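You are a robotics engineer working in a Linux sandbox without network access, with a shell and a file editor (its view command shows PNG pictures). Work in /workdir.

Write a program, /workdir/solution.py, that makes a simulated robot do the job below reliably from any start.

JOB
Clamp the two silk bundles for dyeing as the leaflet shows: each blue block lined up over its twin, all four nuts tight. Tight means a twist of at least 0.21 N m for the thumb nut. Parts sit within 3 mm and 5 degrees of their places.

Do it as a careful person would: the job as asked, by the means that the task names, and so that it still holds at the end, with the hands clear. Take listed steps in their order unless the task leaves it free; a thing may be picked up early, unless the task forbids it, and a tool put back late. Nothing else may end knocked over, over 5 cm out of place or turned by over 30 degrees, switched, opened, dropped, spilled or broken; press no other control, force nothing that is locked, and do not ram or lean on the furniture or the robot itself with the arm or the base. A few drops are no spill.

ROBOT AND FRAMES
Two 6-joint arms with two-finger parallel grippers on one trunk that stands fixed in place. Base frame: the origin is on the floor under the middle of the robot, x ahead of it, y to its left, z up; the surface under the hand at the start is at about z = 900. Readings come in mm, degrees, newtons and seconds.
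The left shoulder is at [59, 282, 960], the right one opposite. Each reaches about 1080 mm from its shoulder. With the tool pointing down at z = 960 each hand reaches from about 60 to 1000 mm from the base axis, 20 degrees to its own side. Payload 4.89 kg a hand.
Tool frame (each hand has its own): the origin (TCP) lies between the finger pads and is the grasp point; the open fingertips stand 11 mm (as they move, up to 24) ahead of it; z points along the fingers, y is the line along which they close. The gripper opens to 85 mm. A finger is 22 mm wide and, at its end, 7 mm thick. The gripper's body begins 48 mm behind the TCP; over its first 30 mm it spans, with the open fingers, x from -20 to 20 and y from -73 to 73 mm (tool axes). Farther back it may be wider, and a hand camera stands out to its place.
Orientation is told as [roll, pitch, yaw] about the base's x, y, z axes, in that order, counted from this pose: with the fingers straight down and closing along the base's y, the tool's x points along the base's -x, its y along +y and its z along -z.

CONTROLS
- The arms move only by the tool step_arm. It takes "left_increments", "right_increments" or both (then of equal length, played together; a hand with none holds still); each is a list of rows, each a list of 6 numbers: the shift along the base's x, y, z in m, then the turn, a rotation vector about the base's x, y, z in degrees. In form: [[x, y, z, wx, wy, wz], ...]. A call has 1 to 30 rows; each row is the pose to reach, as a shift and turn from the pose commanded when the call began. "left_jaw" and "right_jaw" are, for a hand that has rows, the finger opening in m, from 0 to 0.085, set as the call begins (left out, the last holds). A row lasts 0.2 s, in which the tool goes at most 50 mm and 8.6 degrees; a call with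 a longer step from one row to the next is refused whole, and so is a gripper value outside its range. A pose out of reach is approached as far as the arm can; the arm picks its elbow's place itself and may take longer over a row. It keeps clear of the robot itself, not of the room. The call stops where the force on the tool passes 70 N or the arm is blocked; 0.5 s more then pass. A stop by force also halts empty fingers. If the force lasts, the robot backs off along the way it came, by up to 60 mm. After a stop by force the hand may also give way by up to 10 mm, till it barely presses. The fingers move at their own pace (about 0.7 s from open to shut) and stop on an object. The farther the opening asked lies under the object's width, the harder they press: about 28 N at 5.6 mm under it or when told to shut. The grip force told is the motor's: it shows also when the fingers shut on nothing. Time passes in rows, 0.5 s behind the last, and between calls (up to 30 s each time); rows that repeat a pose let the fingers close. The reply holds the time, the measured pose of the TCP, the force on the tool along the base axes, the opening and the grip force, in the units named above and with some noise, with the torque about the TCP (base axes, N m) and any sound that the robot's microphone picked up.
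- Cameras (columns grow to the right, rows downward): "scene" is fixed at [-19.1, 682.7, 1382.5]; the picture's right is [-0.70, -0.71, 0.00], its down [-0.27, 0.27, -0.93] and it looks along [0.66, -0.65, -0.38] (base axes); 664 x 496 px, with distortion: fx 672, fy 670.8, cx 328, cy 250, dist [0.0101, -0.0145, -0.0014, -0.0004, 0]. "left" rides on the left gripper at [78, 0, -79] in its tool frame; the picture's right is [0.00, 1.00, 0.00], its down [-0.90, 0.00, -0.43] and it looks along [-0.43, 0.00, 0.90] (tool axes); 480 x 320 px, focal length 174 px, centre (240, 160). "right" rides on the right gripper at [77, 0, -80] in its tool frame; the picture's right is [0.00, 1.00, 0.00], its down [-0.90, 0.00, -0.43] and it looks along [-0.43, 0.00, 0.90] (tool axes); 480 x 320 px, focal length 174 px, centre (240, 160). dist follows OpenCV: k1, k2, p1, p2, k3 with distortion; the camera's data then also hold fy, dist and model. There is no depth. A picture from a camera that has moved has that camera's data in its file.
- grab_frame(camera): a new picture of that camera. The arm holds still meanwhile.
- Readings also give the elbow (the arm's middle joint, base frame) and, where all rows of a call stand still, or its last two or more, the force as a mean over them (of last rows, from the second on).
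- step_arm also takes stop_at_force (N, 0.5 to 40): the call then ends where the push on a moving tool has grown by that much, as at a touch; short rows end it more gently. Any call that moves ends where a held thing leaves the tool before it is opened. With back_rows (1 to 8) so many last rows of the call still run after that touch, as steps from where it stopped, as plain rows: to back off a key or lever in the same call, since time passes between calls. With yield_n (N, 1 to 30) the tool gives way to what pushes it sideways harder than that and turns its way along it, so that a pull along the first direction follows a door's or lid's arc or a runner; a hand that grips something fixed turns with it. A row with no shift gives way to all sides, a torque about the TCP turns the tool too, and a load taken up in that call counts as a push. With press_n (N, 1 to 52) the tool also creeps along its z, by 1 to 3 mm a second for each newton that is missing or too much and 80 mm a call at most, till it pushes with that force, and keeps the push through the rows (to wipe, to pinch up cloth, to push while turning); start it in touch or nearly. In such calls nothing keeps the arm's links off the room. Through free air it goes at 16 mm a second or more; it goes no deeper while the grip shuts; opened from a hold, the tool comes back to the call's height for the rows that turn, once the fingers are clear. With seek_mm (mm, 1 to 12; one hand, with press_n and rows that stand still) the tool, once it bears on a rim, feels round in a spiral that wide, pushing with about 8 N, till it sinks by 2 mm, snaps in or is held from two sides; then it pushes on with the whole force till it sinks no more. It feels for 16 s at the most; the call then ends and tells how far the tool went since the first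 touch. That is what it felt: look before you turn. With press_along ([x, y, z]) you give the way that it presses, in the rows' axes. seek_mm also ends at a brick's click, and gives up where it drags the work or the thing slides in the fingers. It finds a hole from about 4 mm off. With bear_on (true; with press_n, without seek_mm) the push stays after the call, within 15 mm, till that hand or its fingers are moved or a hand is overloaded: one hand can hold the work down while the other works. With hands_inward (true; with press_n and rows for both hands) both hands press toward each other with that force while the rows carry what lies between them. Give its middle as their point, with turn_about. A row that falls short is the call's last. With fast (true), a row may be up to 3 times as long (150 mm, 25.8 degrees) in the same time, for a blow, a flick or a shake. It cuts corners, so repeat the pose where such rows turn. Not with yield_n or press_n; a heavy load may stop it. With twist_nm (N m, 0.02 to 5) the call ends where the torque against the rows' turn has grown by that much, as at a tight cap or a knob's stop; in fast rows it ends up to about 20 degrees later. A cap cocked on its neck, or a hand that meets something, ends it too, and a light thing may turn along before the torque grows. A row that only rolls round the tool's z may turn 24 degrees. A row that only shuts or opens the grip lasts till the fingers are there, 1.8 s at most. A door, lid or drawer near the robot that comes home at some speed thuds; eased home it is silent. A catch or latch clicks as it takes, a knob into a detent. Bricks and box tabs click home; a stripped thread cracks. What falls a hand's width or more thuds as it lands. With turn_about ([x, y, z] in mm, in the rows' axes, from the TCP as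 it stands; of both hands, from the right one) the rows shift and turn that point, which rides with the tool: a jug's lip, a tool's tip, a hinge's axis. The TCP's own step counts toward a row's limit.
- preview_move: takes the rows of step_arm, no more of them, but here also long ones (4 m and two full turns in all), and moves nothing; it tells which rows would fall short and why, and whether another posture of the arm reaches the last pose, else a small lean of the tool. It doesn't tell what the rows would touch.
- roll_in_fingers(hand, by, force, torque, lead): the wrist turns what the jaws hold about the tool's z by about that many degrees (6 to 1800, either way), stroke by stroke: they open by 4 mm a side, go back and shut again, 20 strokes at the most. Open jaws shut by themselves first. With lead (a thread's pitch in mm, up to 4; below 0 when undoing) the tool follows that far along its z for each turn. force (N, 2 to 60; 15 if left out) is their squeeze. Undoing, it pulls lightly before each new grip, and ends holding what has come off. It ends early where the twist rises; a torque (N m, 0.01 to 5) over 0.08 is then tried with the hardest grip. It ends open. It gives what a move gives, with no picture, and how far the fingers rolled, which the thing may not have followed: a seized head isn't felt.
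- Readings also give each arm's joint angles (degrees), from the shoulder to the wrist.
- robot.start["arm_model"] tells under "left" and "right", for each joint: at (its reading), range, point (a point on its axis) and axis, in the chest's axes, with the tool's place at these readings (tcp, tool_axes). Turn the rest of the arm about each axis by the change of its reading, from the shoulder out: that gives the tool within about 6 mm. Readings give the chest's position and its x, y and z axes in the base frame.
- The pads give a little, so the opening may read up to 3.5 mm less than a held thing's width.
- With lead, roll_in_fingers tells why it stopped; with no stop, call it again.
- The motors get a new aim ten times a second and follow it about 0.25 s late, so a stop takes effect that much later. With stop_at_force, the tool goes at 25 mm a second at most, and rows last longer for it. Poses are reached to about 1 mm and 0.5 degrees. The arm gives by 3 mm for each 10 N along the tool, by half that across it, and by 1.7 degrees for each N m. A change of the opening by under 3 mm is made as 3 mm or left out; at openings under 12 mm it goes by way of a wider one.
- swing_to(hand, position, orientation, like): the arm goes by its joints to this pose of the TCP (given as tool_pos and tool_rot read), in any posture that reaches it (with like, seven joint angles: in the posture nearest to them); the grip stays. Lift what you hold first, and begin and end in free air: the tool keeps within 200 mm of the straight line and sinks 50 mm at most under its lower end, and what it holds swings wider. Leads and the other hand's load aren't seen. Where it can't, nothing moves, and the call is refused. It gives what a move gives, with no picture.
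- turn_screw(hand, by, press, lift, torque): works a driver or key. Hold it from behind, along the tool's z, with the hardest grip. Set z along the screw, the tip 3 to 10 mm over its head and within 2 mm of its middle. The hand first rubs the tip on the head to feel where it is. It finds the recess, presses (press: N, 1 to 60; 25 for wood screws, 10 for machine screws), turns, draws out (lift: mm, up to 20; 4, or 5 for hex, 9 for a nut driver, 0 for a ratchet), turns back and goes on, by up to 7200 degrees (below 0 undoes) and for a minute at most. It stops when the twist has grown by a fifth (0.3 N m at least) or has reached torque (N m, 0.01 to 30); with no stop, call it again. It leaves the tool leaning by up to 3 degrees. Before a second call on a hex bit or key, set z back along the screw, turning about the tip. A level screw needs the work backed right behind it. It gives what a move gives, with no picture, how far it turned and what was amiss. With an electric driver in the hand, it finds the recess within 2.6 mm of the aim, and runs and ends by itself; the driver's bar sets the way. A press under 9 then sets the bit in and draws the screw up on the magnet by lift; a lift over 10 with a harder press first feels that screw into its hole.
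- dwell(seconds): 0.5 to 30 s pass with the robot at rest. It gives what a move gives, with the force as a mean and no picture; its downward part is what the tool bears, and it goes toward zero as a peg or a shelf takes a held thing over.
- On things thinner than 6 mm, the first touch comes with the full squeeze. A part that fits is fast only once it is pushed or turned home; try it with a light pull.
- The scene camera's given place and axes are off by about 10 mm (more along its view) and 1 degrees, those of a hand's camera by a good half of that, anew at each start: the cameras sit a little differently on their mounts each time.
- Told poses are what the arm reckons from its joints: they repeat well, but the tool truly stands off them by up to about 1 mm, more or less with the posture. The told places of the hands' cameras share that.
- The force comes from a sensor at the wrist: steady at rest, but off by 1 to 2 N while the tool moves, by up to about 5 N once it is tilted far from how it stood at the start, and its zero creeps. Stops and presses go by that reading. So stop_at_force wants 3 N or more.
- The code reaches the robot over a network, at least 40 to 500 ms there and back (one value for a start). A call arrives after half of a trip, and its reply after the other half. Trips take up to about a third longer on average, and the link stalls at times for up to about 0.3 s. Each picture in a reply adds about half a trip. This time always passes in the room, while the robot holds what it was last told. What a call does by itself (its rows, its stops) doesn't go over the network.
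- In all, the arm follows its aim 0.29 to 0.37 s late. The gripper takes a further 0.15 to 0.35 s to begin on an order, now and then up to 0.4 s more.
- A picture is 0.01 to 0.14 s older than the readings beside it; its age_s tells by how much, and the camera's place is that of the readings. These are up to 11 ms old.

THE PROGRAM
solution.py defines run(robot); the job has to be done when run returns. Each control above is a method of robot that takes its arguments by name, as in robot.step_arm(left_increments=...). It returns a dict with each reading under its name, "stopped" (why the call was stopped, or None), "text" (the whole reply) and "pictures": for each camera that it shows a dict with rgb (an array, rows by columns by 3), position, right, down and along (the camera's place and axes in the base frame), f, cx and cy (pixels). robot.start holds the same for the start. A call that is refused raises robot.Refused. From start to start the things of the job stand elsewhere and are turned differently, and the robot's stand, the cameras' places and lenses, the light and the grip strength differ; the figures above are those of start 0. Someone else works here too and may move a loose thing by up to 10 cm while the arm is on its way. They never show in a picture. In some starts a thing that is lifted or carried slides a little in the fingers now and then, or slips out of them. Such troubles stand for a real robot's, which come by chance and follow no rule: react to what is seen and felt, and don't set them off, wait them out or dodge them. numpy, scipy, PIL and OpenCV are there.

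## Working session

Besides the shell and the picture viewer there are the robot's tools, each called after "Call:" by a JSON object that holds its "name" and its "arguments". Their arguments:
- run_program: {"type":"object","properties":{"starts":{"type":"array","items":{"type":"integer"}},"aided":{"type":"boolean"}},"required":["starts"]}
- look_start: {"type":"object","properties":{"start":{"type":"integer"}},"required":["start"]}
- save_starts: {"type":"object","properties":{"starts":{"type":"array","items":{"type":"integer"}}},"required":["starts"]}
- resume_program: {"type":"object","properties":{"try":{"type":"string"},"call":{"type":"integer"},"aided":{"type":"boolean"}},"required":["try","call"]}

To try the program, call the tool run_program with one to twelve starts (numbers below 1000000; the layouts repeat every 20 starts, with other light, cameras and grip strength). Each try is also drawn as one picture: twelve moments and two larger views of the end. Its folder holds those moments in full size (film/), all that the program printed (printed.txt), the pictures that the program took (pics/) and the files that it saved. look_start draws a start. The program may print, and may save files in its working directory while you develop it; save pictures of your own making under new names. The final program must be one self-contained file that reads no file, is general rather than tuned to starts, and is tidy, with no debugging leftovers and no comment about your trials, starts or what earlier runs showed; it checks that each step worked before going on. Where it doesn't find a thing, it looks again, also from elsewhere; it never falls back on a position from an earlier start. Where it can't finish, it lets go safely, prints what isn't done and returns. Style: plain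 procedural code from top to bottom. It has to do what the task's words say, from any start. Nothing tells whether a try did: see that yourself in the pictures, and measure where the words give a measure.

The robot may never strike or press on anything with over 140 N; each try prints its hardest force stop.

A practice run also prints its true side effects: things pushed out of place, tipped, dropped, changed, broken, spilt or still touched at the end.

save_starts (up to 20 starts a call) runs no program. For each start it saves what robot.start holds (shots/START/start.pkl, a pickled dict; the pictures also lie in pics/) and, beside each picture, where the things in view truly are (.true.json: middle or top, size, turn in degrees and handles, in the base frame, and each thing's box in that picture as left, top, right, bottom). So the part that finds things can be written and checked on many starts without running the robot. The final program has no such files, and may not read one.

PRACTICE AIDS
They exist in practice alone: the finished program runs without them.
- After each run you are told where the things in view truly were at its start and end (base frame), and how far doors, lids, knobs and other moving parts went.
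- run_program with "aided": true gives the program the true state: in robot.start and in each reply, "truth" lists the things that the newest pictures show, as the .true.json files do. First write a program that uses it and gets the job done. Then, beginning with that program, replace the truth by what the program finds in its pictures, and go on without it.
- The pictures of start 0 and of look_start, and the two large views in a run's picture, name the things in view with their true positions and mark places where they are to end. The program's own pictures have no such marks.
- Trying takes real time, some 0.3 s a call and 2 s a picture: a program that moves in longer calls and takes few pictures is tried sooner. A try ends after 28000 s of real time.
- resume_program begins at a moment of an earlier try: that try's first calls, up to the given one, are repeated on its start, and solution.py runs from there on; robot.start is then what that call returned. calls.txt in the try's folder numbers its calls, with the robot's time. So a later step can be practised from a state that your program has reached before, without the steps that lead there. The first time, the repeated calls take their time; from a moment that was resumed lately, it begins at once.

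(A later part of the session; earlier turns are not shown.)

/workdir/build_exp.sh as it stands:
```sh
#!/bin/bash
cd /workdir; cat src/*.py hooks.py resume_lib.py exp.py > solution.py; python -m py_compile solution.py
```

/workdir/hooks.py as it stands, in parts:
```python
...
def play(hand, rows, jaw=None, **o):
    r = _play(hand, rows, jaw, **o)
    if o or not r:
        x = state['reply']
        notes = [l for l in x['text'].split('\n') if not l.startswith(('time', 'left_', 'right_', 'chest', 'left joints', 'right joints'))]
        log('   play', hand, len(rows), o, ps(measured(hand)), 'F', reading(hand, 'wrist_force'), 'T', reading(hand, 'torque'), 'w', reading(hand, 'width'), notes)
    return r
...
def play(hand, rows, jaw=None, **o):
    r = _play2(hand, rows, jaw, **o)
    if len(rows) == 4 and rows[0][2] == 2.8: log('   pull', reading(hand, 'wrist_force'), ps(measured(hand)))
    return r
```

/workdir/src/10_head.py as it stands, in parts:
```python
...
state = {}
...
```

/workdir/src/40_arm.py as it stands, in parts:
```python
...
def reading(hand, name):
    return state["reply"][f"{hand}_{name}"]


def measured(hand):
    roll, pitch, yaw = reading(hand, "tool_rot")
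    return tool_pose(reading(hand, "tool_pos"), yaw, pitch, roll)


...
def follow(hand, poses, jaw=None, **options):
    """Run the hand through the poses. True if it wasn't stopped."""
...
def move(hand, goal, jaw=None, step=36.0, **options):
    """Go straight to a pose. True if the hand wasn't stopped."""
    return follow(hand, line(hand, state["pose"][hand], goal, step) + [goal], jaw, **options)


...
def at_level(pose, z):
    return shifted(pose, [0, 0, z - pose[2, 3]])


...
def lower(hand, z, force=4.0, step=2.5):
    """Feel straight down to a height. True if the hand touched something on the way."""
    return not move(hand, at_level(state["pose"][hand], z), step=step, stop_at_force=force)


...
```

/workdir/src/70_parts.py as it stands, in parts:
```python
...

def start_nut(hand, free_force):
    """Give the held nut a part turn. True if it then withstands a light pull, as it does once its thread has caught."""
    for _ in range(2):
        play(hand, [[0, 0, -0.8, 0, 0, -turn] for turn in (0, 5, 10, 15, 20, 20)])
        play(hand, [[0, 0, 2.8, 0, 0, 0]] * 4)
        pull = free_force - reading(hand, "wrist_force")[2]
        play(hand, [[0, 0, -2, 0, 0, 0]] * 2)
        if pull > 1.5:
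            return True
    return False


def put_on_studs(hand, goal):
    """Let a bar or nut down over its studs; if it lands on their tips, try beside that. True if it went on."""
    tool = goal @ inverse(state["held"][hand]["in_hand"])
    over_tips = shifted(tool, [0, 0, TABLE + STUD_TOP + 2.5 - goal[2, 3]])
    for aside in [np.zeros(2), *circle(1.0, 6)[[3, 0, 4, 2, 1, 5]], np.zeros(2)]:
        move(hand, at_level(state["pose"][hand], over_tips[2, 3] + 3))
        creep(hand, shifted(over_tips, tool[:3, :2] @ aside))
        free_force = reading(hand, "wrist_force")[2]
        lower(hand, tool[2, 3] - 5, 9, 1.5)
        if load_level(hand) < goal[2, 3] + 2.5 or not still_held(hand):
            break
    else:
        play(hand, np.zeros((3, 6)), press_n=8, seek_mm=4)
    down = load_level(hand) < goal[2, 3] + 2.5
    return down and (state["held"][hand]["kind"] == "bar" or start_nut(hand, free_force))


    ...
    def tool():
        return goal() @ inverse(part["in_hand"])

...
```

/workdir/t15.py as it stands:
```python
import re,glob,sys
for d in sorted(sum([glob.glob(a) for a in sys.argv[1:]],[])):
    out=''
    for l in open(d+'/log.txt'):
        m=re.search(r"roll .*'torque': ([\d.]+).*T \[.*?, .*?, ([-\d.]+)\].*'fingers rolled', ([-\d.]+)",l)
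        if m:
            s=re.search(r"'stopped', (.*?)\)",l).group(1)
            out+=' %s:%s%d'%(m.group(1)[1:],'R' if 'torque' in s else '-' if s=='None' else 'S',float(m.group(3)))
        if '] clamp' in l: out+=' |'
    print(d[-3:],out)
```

```bash
cd /workdir; echo 204; awk '/install nut \(-135/{f=1} f' runs/023_start204/log.txt | grep -v -E "fit_in_hand|refit_part|creep" | sed -E 's/\["stopped in (row [0-9]+) \(right hand\): (.{30}).*/\1 \2/' | cut -c1-210 | sed -n 2,48p
```

```text
204
[ 428  404] plan_move [nut@(565.0 68.1 900.0) y-0.0 t0.0 nut@(779.8 -237.3 900.0) y-0.0 t0.0 nut@(585.5 -334.4 900.0) y-0.0 t0.0] (-35.0 0.0 67.6) y-0.0 t0.0 -> plan(nut ('right', False, 0, 0) cost -3 tgt (654.
[ 436  410] look 67 right (584.9 -334.1 1025.1) y-0.0 t0.4 w 44.0
[ 438  412] look 68 right (585.8 -334.1 957.0) y-0.0 t0.5 w 44.0
[ 443  415]    play right 10 {'stop_at_force': 5} (585.6 -334.1 926.7) y-0.0 t0.4 F [0.1, -0.5, 0.0] T [0.08, 0.02, 0.0] w 44.0 []
[ 447  420] look 69 right (585.6 -334.1 926.8) y-0.0 t0.5 w 28.9
[ 447  420] pick plan(nut ('right', False, 0, 0) cost -3 tgt (654.8 3.9 967.6) y29.9 t0.0 ) -> True 
[ 454  428] look 70 right (654.6 4.3 1025.2) y29.9 t0.3 w 28.9
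[ 454  428] check_load right v70 -> True in_hand [ 0.44  0.   27.54] seen-first [-0.25 -0.15  0.57] (654.6 4.1 997.9) y29.9 t0.3 | 
[ 454  428] fit_base v70 -> True (655.1 -31.0 900.0) y-89.9 t0.0 
[ 456  431] look 71 right (654.9 4.5 1009.5) y30.3 t0.4 w 28.9
[ 456  431] check_load right v71 -> True in_hand [ 0.44  0.   27.37] seen-first [-0.57 -0.2   0.85] (654.6 4.4 982.5) y30.4 t0.3 | 
[ 456  431] fit_base v71 -> True (654.7 -30.9 900.0) y-89.8 t0.0 
[ 466  442]    play right 9 {'stop_at_force': 9} (654.9 4.4 994.8) y29.9 t0.1 F [-1.5, -0.7, 7.7] T [-0.09, 0.03, 0.03] w 28.4 []
[ 466  442] load_level right -> 967.43 
[ 466  442] load_level right -> 967.43 
[ 470  449]    pull [-0.4, -0.9, 4.2] (655.2 4.5 994.4) y10.1 t0.2
[ 475  459]    pull [-0.9, -0.8, 3.9] (655.2 4.3 994.3) y-10.1 t0.3
[ 476  462] start_nut right -0.10 -> False 
[ 476  462] put_on_studs right (654.6 4.1 967.6) y30.2 t0.0 -> False 
[ 476  462] plan_aside right -> aside((748.0 4.0 900.0) y-15.0 t0.0) 
[ 481  474] look 72 right (748.3 4.3 1025.2) y-14.8 t0.1 w 28.1
[ 481  474] check_load right v72 -> True in_hand [ 0.44  0.   27.67] seen-first [-0.11 -0.17  0.51] (747.9 4.3 997.8) y-14.8 t0.2 | 
[ 483  478]    play right 4 {} (750.4 4.7 984.2) y-14.8 t0.7 F [-2.2, -0.9, -2.4] T [0.37, 0.02, -0.03] w 27.3 ['stops so far: 1, the hardest at 70 N', 'stopped in row 4 (right hand): the force on the tool pass
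[ 483  478] place RAISED RuntimeError('the right hand was stopped on its way: stopped in row 4 (right hand): the force on the tool passed its limit at 70 N (the readings are from after the stop); the commanded 
[ 483  478] install RAISED RuntimeError('the right hand was stopped on its way: stopped in row 4 (right hand): the force on the tool passed its limit at 70 N (the readings are from after the stop); the commande
[ 486  486] plan_aside right -> aside((750.0 4.0 900.0) y-15.0 t0.0) 
[ 491  501] look 73 right (749.8 4.4 1025.0) y-14.8 t0.0 w 27.5
[ 491  501] check_load right v73 -> True in_hand [ 0.44  0.   17.65] seen-first [-0.47 -0.22 -9.01] (749.6 4.6 1007.7) y-14.8 t0.0 | 
[ 494  506]    play right 4 {} (751.0 4.9 982.5) y-14.7 t3.6 F [-5.7, -5.7, 4.9] T [0.23, 0.19, 0.01] w 28.4 ['stops so far: 1, the hardest at 70 N', 'stopped in row 4 (right hand): the held thing left the tool
[ 494  506] place RAISED RuntimeError('the right hand was stopped on its way: stopped in row 4 (right hand): the held thing left the tool; the commanded pose is now the measured one')
[ 494  506] END
```

```bash
cd /workdir && echo 209; awk '/plan_move/{f=1} f' runs/023_start209/log.txt | cut -c1-260 | head -24
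```

```text
209
[  87   85] plan_move [white@(611.7 -256.6 900.0) y89.0 t0.0] (-85.0 0.0 21.0) y-0.0 t0.0 -> plan(white ('right', False, 0, 0) cost 4 tgt (612.9 54.1 921.0) y-89.3 t0.0 ) 
[  97   91] look 20 right (611.9 -257.0 1024.8) y89.2 t0.3 w 70.5
[  97   91] refit_part right white@(612.4 -256.6 900.0) y88.9 t0.0 -> True 
[  99   93] look 21 right (611.8 -256.7 952.7) y88.7 t0.1 w 69.9
[  99   93] refit_part right white@(612.8 -256.4 900.0) y88.9 t0.0 -> True 
[ 104   96]    play right 10 {'stop_at_force': 5} (612.5 -256.1 922.8) y88.7 t0.1 F [0.2, 0.1, 0.5] T [-0.01, 0.04, 0.01] w 69.9 []
[ 108  100] look 22 right (612.5 -256.1 923.0) y88.7 t0.1 w 56.0
[ 108  100] fit_in_hand v22 white (1.4 0.0 23.3) y-0.0 t0.0 -> [(-0.8 -0.7 24.6) y0.0 t0.3 0.70] 
[ 108  100] pick plan(white ('right', False, 0, 0) cost 4 tgt (612.9 54.1 921.0) y-89.3 t0.0 ) -> True 
[ 114  107]    play right 21 {} (612.5 -136.4 1024.9) y20.0 t0.1 F [0.5, -0.6, 0.1] T [0.1, 0.06, -0.01] w 49.3 ['stopped in row 10 (right hand): the held thing left the tool; the commanded pose is now the measured one']
[ 114  107] place plan(white ('right', False, 0, 0) cost 4 tgt (612.9 54.1 921.0) y-89.3 t0.0 ) -> False 
[ 126  116] look 23 left (633.9 258.5 1214.4) y0.2 t0.1 w 85.3
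[ 129  118] look 24 left (573.7 98.9 1149.9) y0.2 t0.1 w 85.3
[ 132  120] look 25 left (684.1 119.0 1109.7) y0.2 t0.1 w 85.3
[ 138  125] look 26 right (633.7 -320.8 1215.0) y0.1 t0.1 w 85.3
[ 141  127] look 27 right (573.8 -160.6 1150.2) y0.0 t0.1 w 85.3
[ 144  129] look 28 right (683.2 -180.8 1109.9) y0.0 t0.1 w 85.3
[ 144  132] map_parts [v23 v24 v25 v26] -> [white] ye(673 217 900) ro(764 -266 900) sq(722 321 900) ba(760 -129 900) ba(771 96 900) nu(614 301 900) nu(695 -252 900) nu(711 -30 900) nu(748 237 900)
[ 154  139] look 29 left (494.1 298.5 1215.1) y-0.0 t0.1 w 85.3
[ 157  142] look 30 left (763.8 298.9 1214.7) y-0.0 t0.0 w 85.3
[ 160  144] look 31 left (734.1 29.0 1149.8) y-19.6 t0.3 w 85.3
[ 163  147] look 32 left (503.8 9.1 1150.1) y-0.0 t0.3 w 85.3
[ 167  149] look 33 left (613.9 28.7 1130.3) y90.1 t0.1 w 85.3
[ 167  153] map_parts [v23 v24 v25 v26] -> [white] ye(673 216 900) ro(764 -266 900) sq(722 321 900) ba(760 -129 900) ba(770 96 900) nu(695 -252 900) nu(614 301 900) nu(748 237 900) nu(710 -29 900)
```

```bash
cd /workdir && ls runs/023_start209/film; grep -E " 1(0[6-9]|1[0-9])\.[0-9] s" runs/023_start209/calls.txt; python - <<'EOF'
import cv2,glob
fs=sorted(glob.glob('runs/023_start209/film/*.png'))
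ims=[cv2.imread(f) for f in fs if any(k in f for k in ('04_','05_','06_','07_'))]
import numpy as np
print([f for f in fs][4:8], ims[0].shape)
cv2.imwrite('v/a.png',np.vstack([np.hstack(ims[:2]),np.hstack(ims[2:4])]))
EOF
```

```text
00_0s.png
01_25s.png
02_41s.png
03_61s.png
04_82s.png
05_104s.png
06_116s.png
07_139s.png
08_176s.png
09_215s.png
10_243s.png
11_282s.png
51 106.6 s step_arm
52 107.8 s step_arm
53 108.1 s grab_frame
54 110.1 s step_arm
55 111.7 s step_arm
56 114.5 s step_arm
57 116.3 s step_arm
58 118.1 s step_arm
59 119.5 s step_arm
['runs/023_start209/film/04_82s.png', 'runs/023_start209/film/05_104s.png', 'runs/023_start209/film/06_116s.png', 'runs/023_start209/film/07_139s.png'] (400, 640, 3)
```

View /workdir/v/a.png

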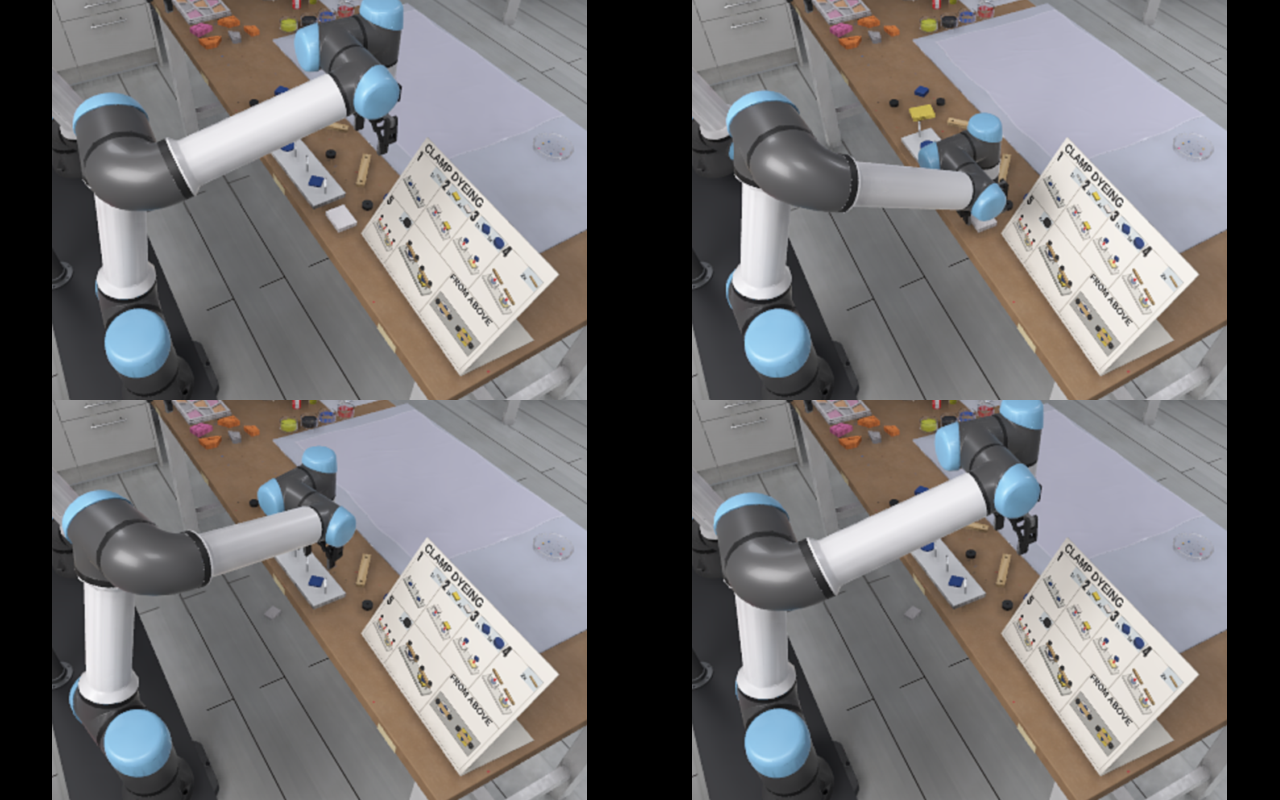

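```bash
cd /workdir && python - <<'EOF'
def sub(f,a,b):
    s=open(f).read(); assert s.count(a)==1,(f,a,s.count(a)); open(f,'w').write(s.replace(a,b))
P='src/70_parts.py'
s=open(P).read()
a=s.index('def start_nut'); b=s.index('def put_on_studs')
s=s[:a]+'''def start_nut(hand, free_force):
    """Give the held nut a part turn. True if it then withstands a light pull, as it does once its thread has caught."""
    level = measured(hand)[2, 3]
    for degrees in (20, 40):
        move(hand, at_level(state["pose"][hand], level - 1.5))
        play(hand, [[0, 0, 0, 0, 0, -turn] for turn in np.linspace(0, degrees, 6)])
        for height in (1.5, 3, 4.5, 6):
            follow(hand, [at_level(state["pose"][hand], level + height)] * 4)
            if free_force - reading(hand, "wrist_force")[2] > 1.8:
                move(hand, at_level(state["pose"][hand], level))
                return True
    return False


'''+s[b:]
open(P,'w').write(s)
sub(P,'lower(hand, tool[2, 3] - 5, 9, 1.5)','lower(hand, tool[2, 3] - 7, 8, 1.5)')
sub('hooks.py',"if len(rows) == 4 and rows[0][2] == 2.8: log","if len(rows) == 4 and rows[0][2] > 0 and np.allclose(rows[0], rows[3]): log")
EOF
sed -i "s/(stop_at_force': \\\\d|/(stop_at_force': [89]|/" t13.py; python t13.py 'runs/023_start*'; python t15.py 'runs/023_start*'; grep -h "pull" runs/023_start2{00,05,12,14}/log.txt | awk '{print $(NF-5)}' | tr '\n' ' '; grep -E "\] place plan.*-> False|\] pick plan.*-> False|sits_right.*-> False|plan_aside|find_base_again" runs/023_start2{00,05,12,14}/log.txt | sed -E 's/cost.*\) ->/->/' | cut -c1-200
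```

```text
left 1 1 8 [-0.12  0.14] [0.43 0.36]
left 1 0 1 [-0.98  0.1 ] [0. 0.]
left 0 1 1 [0.29 0.09] [0. 0.]
left 0 0 1 [ 1.36 -0.29] [0. 0.]
right 1 1 8 [-0.05 -0.27] [0.4  0.33]
right 1 0 1 [0.7  0.39] [0. 0.]
right 0 1 1 [ 0.39 -0.7 ] [0. 0.]
200  .35:-120 .343:R19 .337:R41 .33:R20 .323:R1 | .35:-120 .343:R20 .337:R39 .33:R56 .323:R9 |
204 
205  .35:-120 .343:R7 .337:R7 .33:R5 .323:R7 | .35:R46 .343:R7 .337:R0 .33:R7 |
209 
212  .35:R32 .343:R0 .337:R0 .33:R0 | .35:-120 .343:R7 .337:R0 .33:R7 .323:R0 |
214  .35:R55 .343:R7 .337:R5 .33:R0 | .35:R92 .343:R7 .337:R16 .33:R19 |
-4.2] -6.9] -5.9] -4.4] -4.6] -6.6] -6.0] -5.6] -4.8] -6.1] -5.8] -5.2] -5.0] -5.9] -6.1] -4.7] runs/023_start200/log.txt:[ 128  117] pick plan(yellow ('left', False, 0, 0) -> False 
runs/023_start200/log.txt:[ 488  481] find_base_again right -> None 
runs/023_start200/log.txt:[ 854 1149] find_base_again left -> None 
runs/023_start205/log.txt:[ 281  257] pick plan(bar ('right', False, 0, 0) -> False 
runs/023_start205/log.txt:[ 533  511] find_base_again right -> None 
runs/023_start205/log.txt:[ 902 1196] find_base_again left -> None 
runs/023_start212/log.txt:[ 494  480] find_base_again right -> None 
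runs/023_start212/log.txt:[ 851 1159] find_base_again left -> None 
runs/023_start214/log.txt:[ 157  142] place plan(yellow ('left', False, 0, 0) -> False 
runs/023_start214/log.txt:[ 629  603] find_base_again left -> None 
runs/023_start214/log.txt:[1020 1322] find_base_again right -> None 
```

```bash
cd /workdir && ./build.sh && wc -l solution.py && cat src/10_head.py src/70_parts.py src/80_nuts.py
```

```text
1529 solution.py
1529 solution.py
"""Clamp two silk bundles for dyeing.

Bundles, twin blocks, bars and nuts go on the clamp base in the leaflet's order;
then one hand holds the base down while the other tightens each pair of nuts.
Lengths are in mm and angles in degrees. A pose is a 4 x 4 matrix in the base frame.
A part's own frame lies in the middle of its underside, with x along its long side.
"""
import cv2
import numpy as np
from scipy.spatial.transform import Rotation

HANDS = ("left", "right")
SIDE = {"left": 1, "right": -1}
OTHER = {"left": "right", "right": "left"}
TABLE = 900.0
HIGH = 1215.0  # a tool height that clears everything on the table
CARRY = 1025.0  # a tool height that carries a part over the studs
ROLL_RANGE = 170.0

# The leaflet stands like a tent. Its frame lies in the middle of its front foot, with x to its back.
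LEAFLET_WIDTH, LEAFLET_DEPTH, LEAFLET_RIDGE, LEAFLET_HEIGHT = 420.0, 193.0, 134.0, 265.0

# The clamp base. Its x axis points from the round block to the square one.
PLATE_TOP, LOWER_TOP, STUD_TOP = 15.0, 21.0, 73.0
STATION = 85.0
STUDS = (-135.0, -35.0, 35.0, 135.0)
PLATE = np.array([[160.0, 50.0], [-160.0, 50.0], [-160.0, -50.0], [160.0, -50.0]])

# Loose parts: colour class, length, width, height, and the turn after which each looks the same.
KINDS = {
    "white": dict(colour="white", size=(70.0, 56.0, 14.0), period=180),
    "yellow": dict(colour="yellow", size=(70.0, 56.0, 14.0), period=180),
    "round": dict(colour="blue", size=(44.0, 44.0, 15.0), period=0),
    "square": dict(colour="blue", size=(36.0, 36.0, 15.0), period=90),
    "bar": dict(colour="wood", size=(128.0, 24.0, 12.0), period=180),
    "nut": dict(colour="dark", size=(30.0, 30.0, 16.0), period=0),
}
NUT_HUB = 5.0
NUT_OPEN, NUT_SHUT = 43.0, 20.0  # finger openings for turning a nut
BAR_TOP = 62.0
THREAD_PITCH = 1.0
# N m for the nuts in turn: all over what the job asks, the later ones for fingers that slip sooner.
TWISTS = np.linspace(0.35, 0.25, 16).round(3).tolist()

# The leaflet's steps: each part with its seat on the base (x, height of its underside, turn).
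STEPS = [
    ("white", -STATION, 21.0, 0), ("yellow", STATION, 21.0, 0),
    ("round", -STATION, 35.0, 0), ("square", STATION, 35.0, 45),
    ("bar", -STATION, 50.0, 0), ("bar", STATION, 50.0, 0),
] + [("nut", stud, 67.6, 0) for stud in STUDS]
ON_STUDS = ("bar", "nut")
PALE = ("white", "yellow", "wood")  # parts that show best by their lit top face
LIT = 1.25  # how much brighter than the table such a face is, at least, outside shadows
RIVAL = {"round": "square", "square": "round"}  # parts of one colour
SOFT = ("white", "yellow")
NEAR_BIAS = 0.6  # a part between the fingers shows this much farther from the camera than it is

# How far a thing that lies flat may be off: x, y, z in mm, then about x, y, z in degrees.
LYING = [10, 10, 0, 0, 0, 8]

# The part of the table that is searched, as a grid.
CELL = 2.0
MAP_X, MAP_Y = np.meshgrid(np.arange(340.0, 1040.0, CELL), np.arange(-640.0, 640.0, CELL))

# What the program knows while it runs.
state = {}


# ---------------------------------------------------------------- geometry

def rot(axis, degrees):
    return Rotation.from_euler(axis, degrees, degrees=True).as_matrix()


def make_pose(position, axes=np.eye(3)):
    pose = np.eye(4)
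    pose[:3, :3], pose[:3, 3] = axes, position
    return pose


def flat_pose(x, y, z, yaw=0.0):
    return make_pose([x, y, z], rot("z", yaw))


def tool_pose(position, yaw=0.0, pitch=0.0, roll=0.0):
    return make_pose(position, rot("xyz", [roll, pitch, yaw]) @ np.diag([-1.0, 1.0, -1.0]))


def shifted(pose, shift):
    return make_pose(pose[:3, 3] + shift, pose[:3, :3])


def carry(pose, points):
    return np.asarray(points, float) @ pose[:3, :3].T + pose[:3, 3]


def inverse(pose):
    return make_pose(-pose[:3, :3].T @ pose[:3, 3], pose[:3, :3].T)


def yaw_of(pose):
    return np.degrees(np.arctan2(-pose[0, 1], pose[1, 1]))


def tilt_of(pose):
    return np.degrees(np.arccos(min(1.0, abs(pose[2, 2]))))


def wrap(angle, period=360.0):
    return (angle + period / 2) % period - period / 2 if period else 0.0


def apart(a, b):
    """Horizontal distance between two poses."""
    return np.linalg.norm(a[:2, 3] - b[:2, 3])


def rectangle(length, width):
    return np.array([[1, 1], [-1, 1], [-1, -1], [1, -1]]) * [length / 2, width / 2]


def circle(radius, corners=36):
    angles = np.arange(corners) * 2 * np.pi / corners
    return radius * np.c_[np.cos(angles), np.sin(angles)]


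def footprint(kind):
    length, width, _ = KINDS[kind]["size"]
    return rectangle(length, width) if KINDS[kind]["period"] else circle(length / 2)


def along_polygon(polygon, spacing):
    """Evenly spaced points on a polygon's sides (two corners make one side), each with its side's direction."""
    points, directions = [], []
    for a, b in zip(polygon, np.roll(polygon, -1, axis=0)) if len(polygon) > 2 else [polygon]:
        length = np.linalg.norm(b - a)
        count = max(1, round(length / spacing))
        points.append(a + np.outer((np.arange(count) + 0.5) / count, b - a))
        directions.append(np.tile((b - a) / length, (count, 1)))
    return np.vstack(points), np.vstack(directions)


def at_height(points, z):
    return np.c_[points, np.broadcast_to(z, len(points))]


def prisms(kind):
    """What the cameras look for: (polygon, bottom, top, colour class) for each piece of a thing."""
    if kind == "base":
        diamond = rectangle(36, 36) @ rot("z", 45)[:2, :2]
        return [(PLATE, 0.0, PLATE_TOP, "plate"),
                (circle(22) - [STATION, 0], PLATE_TOP, LOWER_TOP, "blue"),
                (diamond + [STATION, 0], PLATE_TOP, LOWER_TOP, "blue")]
    height, colour = KINDS[kind]["size"][2], KINDS[kind]["colour"]
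    if kind == "nut":
        return [(circle(14.9), NUT_HUB, height, colour), (circle(3.2, 12), height, height, "hole")]
    holes = [(circle(4, 12) + [x, 0], height, height, "hole") for x in (-50, 50) if kind == "bar"]
    return [(footprint(kind), 0.0, height, colour)] + holes


def fingertip(opening):
    """How far the fingertips stand ahead of the TCP."""
    return np.interp(opening, [0, 12, 30, 44, 56, 70, 85], [23.9, 24.2, 23.5, 22.2, 19.9, 16.6, 11.1])


# ---------------------------------------------------------------- picking and placing

def turn_spread(kind, degrees):
    return degrees if KINDS[kind]["period"] else 0


def refit_part(hand, part):
    """Look at a part where it should lie and note its pose. True if it is there."""
    view = look(hand)
    pose, fit = fit_part([view], part["kind"], part["pose"], (8, 6, 4, 2.5, 2, 1.5))
    if fit < 0.55 or apart(pose, part["pose"]) > 8:
        return False
    part["pose"] = pose
    return True


def rise(hand):
    """Go up from the work to carrying height."""
    move(hand, shifted(state["pose"][hand], [0, 0, 35]), step=14)
    return travel(hand, above(hand, state["pose"][hand], CARRY))


def fit_in_hand(view, kind, in_hand):
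    """Fit a held part, which may have slid along the pads or swung between them."""
    along = np.abs(in_hand[1, :3]) < 0.5
    spread = np.r_[np.where(along, 6, 0.7), np.where(along, [1, 1, turn_spread(kind, 2)], 6)]
    pose, support, sight = fit_shape([view], prisms(kind), tool_of(view) @ in_hand, spread, (9, 7, 5, 3.5, 2.5, 2, 1.5))
    return inverse(tool_of(view)) @ pose, support * min(1.0, sight / 0.4)


def pick(plan):
    """Take a part up. False if it isn't where it was, or the grip fails."""
    hand, part, kind = plan["hand"], plan["part"], plan["part"]["kind"]
    width, opening = grip_width(kind, plan["style"][1]), open_width(kind, plan["style"][1])
    take_turn(hand)
    travel(hand, above(hand, part["pose"] @ plan["grip"], max(CARRY, part["pose"][2, 3] + 100)), opening)
    if not refit_part(hand, part):
        return False
    travel(hand, shifted(part["pose"] @ plan["grip"], [0, 0, 30]))
    if not refit_part(hand, part):
        rise(hand)
        return False
    tool = part["pose"] @ plan["grip"]
    move(hand, shifted(tool, [0, 0, KINDS[kind]["size"][2] + 6]))
    blocked = lower(hand, tool[2, 3], 5) and measured(hand)[2, 3] > tool[2, 3] + 3
    if blocked or abs(set_jaw(hand, width - (6 if kind in SOFT else 9)) - width + 0.5) > 3.5:
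        set_jaw(hand, opening)
        rise(hand)
        return False
    view = look(hand)
    pose, _, _ = fit_shape([view], prisms(kind), part["pose"], [0.5, 0.5, 0, 0, 0, turn_spread(kind, 0.5)], (2.5, 2, 1.5))
    lying = make_pose(carry(inverse(tool_of(view)), pose[:3, 3]) * [1, 0, 1] + [NEAR_BIAS, 0, 0], plan["grip"][:3, :3].T)
    part.update(pose=None, opening=opening, in_hand=lying, first=lying, first_seen=fit_in_hand(view, kind, lying)[0])
    part["seen"] = part["first_seen"]
    state["held"][hand] = part
    return True


def check_load(hand, view):
    """Follow how the held part has slid since it was taken. False if it is gone."""
    part = state["held"][hand]
    if not still_held(hand):
        return False
    seen, fit = fit_in_hand(view, part["kind"], part["seen"])
    if fit < 0.5:
        tries = [fit_in_hand(view, part["kind"], shifted(part["seen"], [dx, 0, 0])) for dx in (-7, 7, -14, 14)]
        seen, fit = max(tries + [(seen, fit - 0.1)], key=lambda entry: entry[1])
    if fit < 0.4:
        return True
    first, up = part["first"], part["first"][:3, 2]
    slide, level = (seen - part["first_seen"])[:3, 3] * [1, 0, 1], np.cross(up, [0, 1, 0])
    if abs(slide @ level) < 2.5:  # one picture tells depth poorly, so a small slide is taken to be straight down
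        ray = (first - state["told_mount"][hand])[:3, 3] * [1, 0, 1]
        slide = slide - ray * (slide @ level) / (ray @ level)
    swing = Rotation.from_matrix((seen @ inverse(part["first_seen"]))[:3, :3]).as_rotvec(degrees=True)[1]
    part["seen"] = seen
    part["in_hand"] = make_pose(first[:3, 3] + slide, rot("y", swing * (abs(swing) > 3)) @ first[:3, :3])
    return True


def release(hand, pose):
    """Open the fingers and go up; the part is taken to lie at pose."""
    part = state["held"][hand]
    set_jaw(hand, part["opening"])
    for key in ("opening", "in_hand", "first", "first_seen", "seen"):
        del part[key]
    part["pose"], state["held"][hand] = pose, None
    rise(hand)


def load_level(hand):
    """The height of the held part's underside."""
    return (measured(hand) @ state["held"][hand]["in_hand"])[2, 3]


def start_nut(hand, free_force):
    """Give the held nut a part turn. True if it then withstands a light pull, as it does once its thread has caught."""
    level = measured(hand)[2, 3]
    for degrees in (20, 40):
        move(hand, at_level(state["pose"][hand], level - 1.5))
        play(hand, [[0, 0, 0, 0, 0, -turn] for turn in np.linspace(0, degrees, 6)])
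        for height in (1.5, 3, 4.5, 6):
            follow(hand, [at_level(state["pose"][hand], level + height)] * 4)
            if free_force - reading(hand, "wrist_force")[2] > 1.8:
                move(hand, at_level(state["pose"][hand], level))
                return True
    return False


def put_on_studs(hand, goal):
    """Let a bar or nut down over its studs; if it lands on their tips, try beside that. True if it went on."""
    tool = goal @ inverse(state["held"][hand]["in_hand"])
    over_tips = shifted(tool, [0, 0, TABLE + STUD_TOP + 2.5 - goal[2, 3]])
    for aside in [np.zeros(2), *circle(1.0, 6)[[3, 0, 4, 2, 1, 5]], np.zeros(2)]:
        move(hand, at_level(state["pose"][hand], over_tips[2, 3] + 3))
        creep(hand, shifted(over_tips, tool[:3, :2] @ aside))
        free_force = reading(hand, "wrist_force")[2]
        lower(hand, tool[2, 3] - 7, 8, 1.5)
        if load_level(hand) < goal[2, 3] + 2.5 or not still_held(hand):
            break
    else:
        play(hand, np.zeros((3, 6)), press_n=8, seek_mm=4)
    down = load_level(hand) < goal[2, 3] + 2.5
    return down and (state["held"][hand]["kind"] == "bar" or start_nut(hand, free_force))


def place(plan):
    """Carry the held part to its seat or spot and put it down. False if it gets lost on the way.

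    A part that doesn't go on its seat is put on the table instead, to be taken anew.
    """
    hand, part = plan["hand"], plan["part"]

    def goal():
        return plan["target"] if plan["seat"] is None else state["base"] @ plan["seat"]

    def tool():
        return goal() @ inverse(part["in_hand"])

    for attempt in range(4):
        on_base = plan["seat"] is not None
        threading = on_base and part["kind"] in ON_STUDS
        if not rise(hand) or not travel(hand, above(hand, tool(), CARRY)):
            return False
        view = look(hand)
        if not check_load(hand, view):
            return False
        if on_base and not fit_base(past_load(view)):
            find_base_again(hand)
            if not travel(hand, above(hand, tool(), CARRY)):
                return False
        gap = TABLE + STUD_TOP + 9 - goal()[2, 3] if threading else 20
        if not travel(hand, shifted(tool(), [0, 0, gap])):
            return False
        view = look(hand)
        if not check_load(hand, view):
            return False
        if on_base:
            fit_base(past_load(view))
        if threading:
            down = put_on_studs(hand, goal())
        else:
            creep(hand, shifted(tool(), [0, 0, gap - 5]))
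            lower(hand, tool()[2, 3] - 5)
            down = load_level(hand) < goal()[2, 3] + (5 if on_base else 9)
        if not still_held(hand):
            return False
        if down:
            release(hand, goal())
            return True
        if threading or attempt:
            plan.update(plan_aside(hand))
    raise RuntimeError(f"the {part['kind']} doesn't go down on its place")


def slide_clear(part):
    """Draw a part that no grip reaches into the open with shut fingertips."""
    slide = plan_slide(part)
    if slide is None:
        return False
    hand, tool, shift = slide
    take_turn(hand)
    travel(hand, above(hand, tool, CARRY), 0)
    travel(hand, shifted(tool, [0, 0, 12]))
    lower(hand, tool[2, 3] - 4)
    rows = [np.r_[shift * share, 0, 0, 0] for share in np.r_[np.zeros(3), np.linspace(0, 1, 14)]]
    play(hand, rows, press_n=6, press_along=[0, 0, -1])
    rise(hand)
    return True


def sits_right(hand, part, seat):
    """Look at a part that has been put on its seat, and note where it is. True if it is well placed."""
    view = look(hand)
    if not fit_base(view):
        find_base_again(hand)
    part["pose"], fit = fit_part([view], part["kind"], state["base"] @ seat)
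    off = inverse(state["base"] @ seat) @ part["pose"]
    limit = 3.5 if part["kind"] == "bar" else 1.9
    return fit > 0.4 and np.linalg.norm(off[:2, 3]) < limit and abs(yaw_of(off)) < 3


def install(kind, seat):
    """Bring a loose part of this kind onto its seat, and see that it is there."""
    for _ in range(9):
        parts = [part for part in state["parts"] if part["kind"] == kind and "on_base" not in part and part["pose"] is not None]
        if not parts:
            find_parts()
            if all(part["pose"] is None for part in state["parts"] if part["kind"] == kind and "on_base" not in part):
                raise RuntimeError(f"no {kind} is to be found")
            continue
        plan = plan_move(parts, seat)
        if plan is None:
            if not any(slide_clear(part) for part in parts):
                raise RuntimeError(f"the {kind} can't be reached")
            find_parts()
        elif not pick(plan):
            find_parts()
        elif not place(plan):
            release(plan["hand"], None)
            find_parts()
        elif plan["seat"] is not None and (kind == "nut" or sits_right(plan["hand"], plan["part"], plan["seat"])):
            plan["part"]["on_base"] = inverse(state["base"]) @ plan["part"].pop("pose")
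            return
    raise RuntimeError(f"the {kind} doesn't come to sit on its place")


# ---------------------------------------------------------------- tightening

def hold_base(hand, end):
    """Bear down on the plate near one of its ends, on the robot's side, and stay there."""
    find_base_again(hand)
    toward_robot = np.sign(carry(inverse(state["base"]), [0, 0, 0])[1])
    spot = state["base"] @ flat_pose(142 * end, 34 * toward_robot, PLATE_TOP, -90 * toward_robot)
    points = around(obstacles(), spot)
    tools = [spot @ flat_pose(0, 0, 0, turn) @ tips_at(lean, 0) for lean in (-15, -25) for turn in (0, 20, -20)]
    tool = max(tools, key=lambda option: min(room_to_come(hand, option, 0, points), 3))
    travel(hand, above(hand, tool, CARRY + 20), 0)
    travel(hand, shifted(tool, [0, 0, 12]))
    if not lower(hand, tool[2, 3] - 5):
        raise RuntimeError("the base is not under the holding hand")
    play(hand, np.zeros((6, 6)), press_n=25, press_along=[0, 0, -1], bear_on=True)


def over_nut(hand, stud, z, roll=None):
    """The upright tool pose on a stud's axis, with the wrist at this roll or as it is."""
    position = carry(state["base"], [stud, 0, 0]) * [1, 1, 0] + [0, 0, z]
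    if roll is None:
        return tool_pose(position, yaw_of(state["pose"][hand]))
    return tool_pose(position, arm_links(hand, tool_pose(position), 10)[1] - roll)


def spin(hand, degrees, jaw, sink=0.0, **options):
    """Set the fingers, then roll the wrist clockwise as seen from above. True if it wasn't stopped."""
    count = int(abs(degrees) / 23) + 1
    rows = [[0, 0, -sink * step / count, 0, 0, -degrees * step / count] for step in range(1, count + 1)]
    return play(hand, [[0] * 6] * (5 if jaw == NUT_SHUT else 3) + rows, jaw, **options)


def wrist_roll(hand):
    return arm_links(hand, state["pose"][hand], 10)[1]


def go_to_nut(hand, stud, z):
    """Step from nut to nut just over their tops."""
    clear = TABLE + STUD_TOP + 45
    if apart(state["pose"][hand], over_nut(hand, stud, z)) > 3:
        move(hand, at_level(state["pose"][hand], max(clear, state["pose"][hand][2, 3])))
        move(hand, over_nut(hand, stud, clear))
    move(hand, over_nut(hand, stud, z))


def gap_under(hand, stud):
    """Touch a nut's top with shut fingers; gives how far it still stands over the bar."""
    seated = TABLE + BAR_TOP + KINDS["nut"]["size"][2] + fingertip(0)
    go_to_nut(hand, stud, seated + 14)
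    set_jaw(hand, 0)
    if not lower(hand, seated - 5):
        raise RuntimeError("a nut is not on its stud")
    gap = measured(hand)[2, 3] - seated
    move(hand, over_nut(hand, stud, seated + 14))
    return gap


def grip_level(gap):
    """The tool's height for turning a nut that stands so far over the bar."""
    return TABLE + BAR_TOP + gap + 4.5 + fingertip(30)


def run_down(hand, stud, gap, depth):
    """Turn a nut down by depth mm. True if it met resistance before that."""
    set_jaw(hand, NUT_OPEN)
    degrees = 360 * depth / THREAD_PITCH
    strokes = int(degrees / 322) + 1
    stroke = degrees / strokes
    for _ in range(strokes):
        go_to_nut(hand, stud, grip_level(gap))
        spin(hand, -stroke / 2 - wrist_roll(hand), NUT_OPEN)
        sink = stroke / 360 * THREAD_PITCH
        free = spin(hand, stroke, NUT_SHUT, sink, twist_nm=0.12)
        set_jaw(hand, NUT_OPEN)
        if not free:
            return True
        gap -= sink
    return False


def tighten(hand, stud, torque):
    """Turn a seated nut on. True if the twist rose to the torque."""
    go_to_nut(hand, stud, grip_level(0))
    spin(hand, -40 - wrist_roll(hand), NUT_OPEN)
    state["reply"] = state["robot"].roll_in_fingers(hand=hand, by=120, lead=THREAD_PITCH, torque=torque, force=60)
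    state["pose"][hand] = measured(hand)
    reached = "rose to the torque" in (state["reply"]["stopped"] or "")
    set_jaw(hand, NUT_OPEN)
    return reached


def clamp(end):
    """Run both nuts at one end of the base down evenly, and tighten them in turn. True if both are tight."""
    studs = [stud for stud in STUDS if stud * end > 0]
    hand = "left" if carry(state["base"], [end * STATION, 0, 0])[1] > state["base"][1, 3] else "right"
    take_turn(OTHER[hand])
    hold_base(OTHER[hand], -end)
    travel(hand, over_nut(hand, studs[0], CARRY + 20, 0), NUT_OPEN)
    fit_base(look(hand))
    for _ in range(4):
        gaps = [gap_under(hand, stud) for stud in studs]
        if max(gaps) < 1.3 and np.ptp(gaps) < 0.6:
            break
        level = min(0.6, *gaps)
        for stud, gap in reversed(list(zip(studs, gaps))):
            if gap > level + 0.2:
                run_down(hand, stud, gap, gap - level)
    else:
        raise RuntimeError("a nut doesn't run down its stud")
    for stroke in range(10):
        if run_down(hand, studs[(stroke + 1) % 2], 0.0, 0.8 if stroke else 0.4):
            break
    firm = 0  # tightening one nut can slacken the other, so both have to hold on a second visit
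    for turn, twist in enumerate(TWISTS, stroke):
        firm = firm + 1 if tighten(hand, studs[turn % 2], twist) else 0
        if firm == 4:
            break
    for working in (hand, OTHER[hand]):
        rise(working)
    return firm == 4


def let_go():
    """Put down what a hand still holds, and take both hands away."""
    for hand in HANDS:
        try:
            if state["held"][hand] and not (still_held(hand) and place(plan_aside(hand))):
                release(hand, None)
            if 0 < state["jaw"][hand] < NUT_OPEN:
                set_jaw(hand, NUT_OPEN)
            rise(hand)
        except (RuntimeError, state["robot"].Refused) as trouble:
            print(f"The {hand} hand can't get clear: {trouble}.")


def run(robot):
    tightening = {-1: "tightening at the round block", 1: "tightening at the square block"}
    to_do = [f"{kind} at {x:+.0f} mm" for kind, x, _, _ in STEPS] + list(tightening.values())
    try:
        survey(robot)
        for kind, x, z, turn in STEPS:
            install(kind, flat_pose(x, 0, z, turn))
            to_do.pop(0)
        for end, step in tightening.items():
            if clamp(end):
                to_do.remove(step)
        for hand in HANDS:
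            park(hand)
    except (RuntimeError, robot.Refused) as trouble:
        print(f"Stopped: {trouble}.")
        let_go()
    print(f"Not done: {', '.join(to_do)}." if to_do else "Both bundles are clamped and all four nuts are tight.")
```

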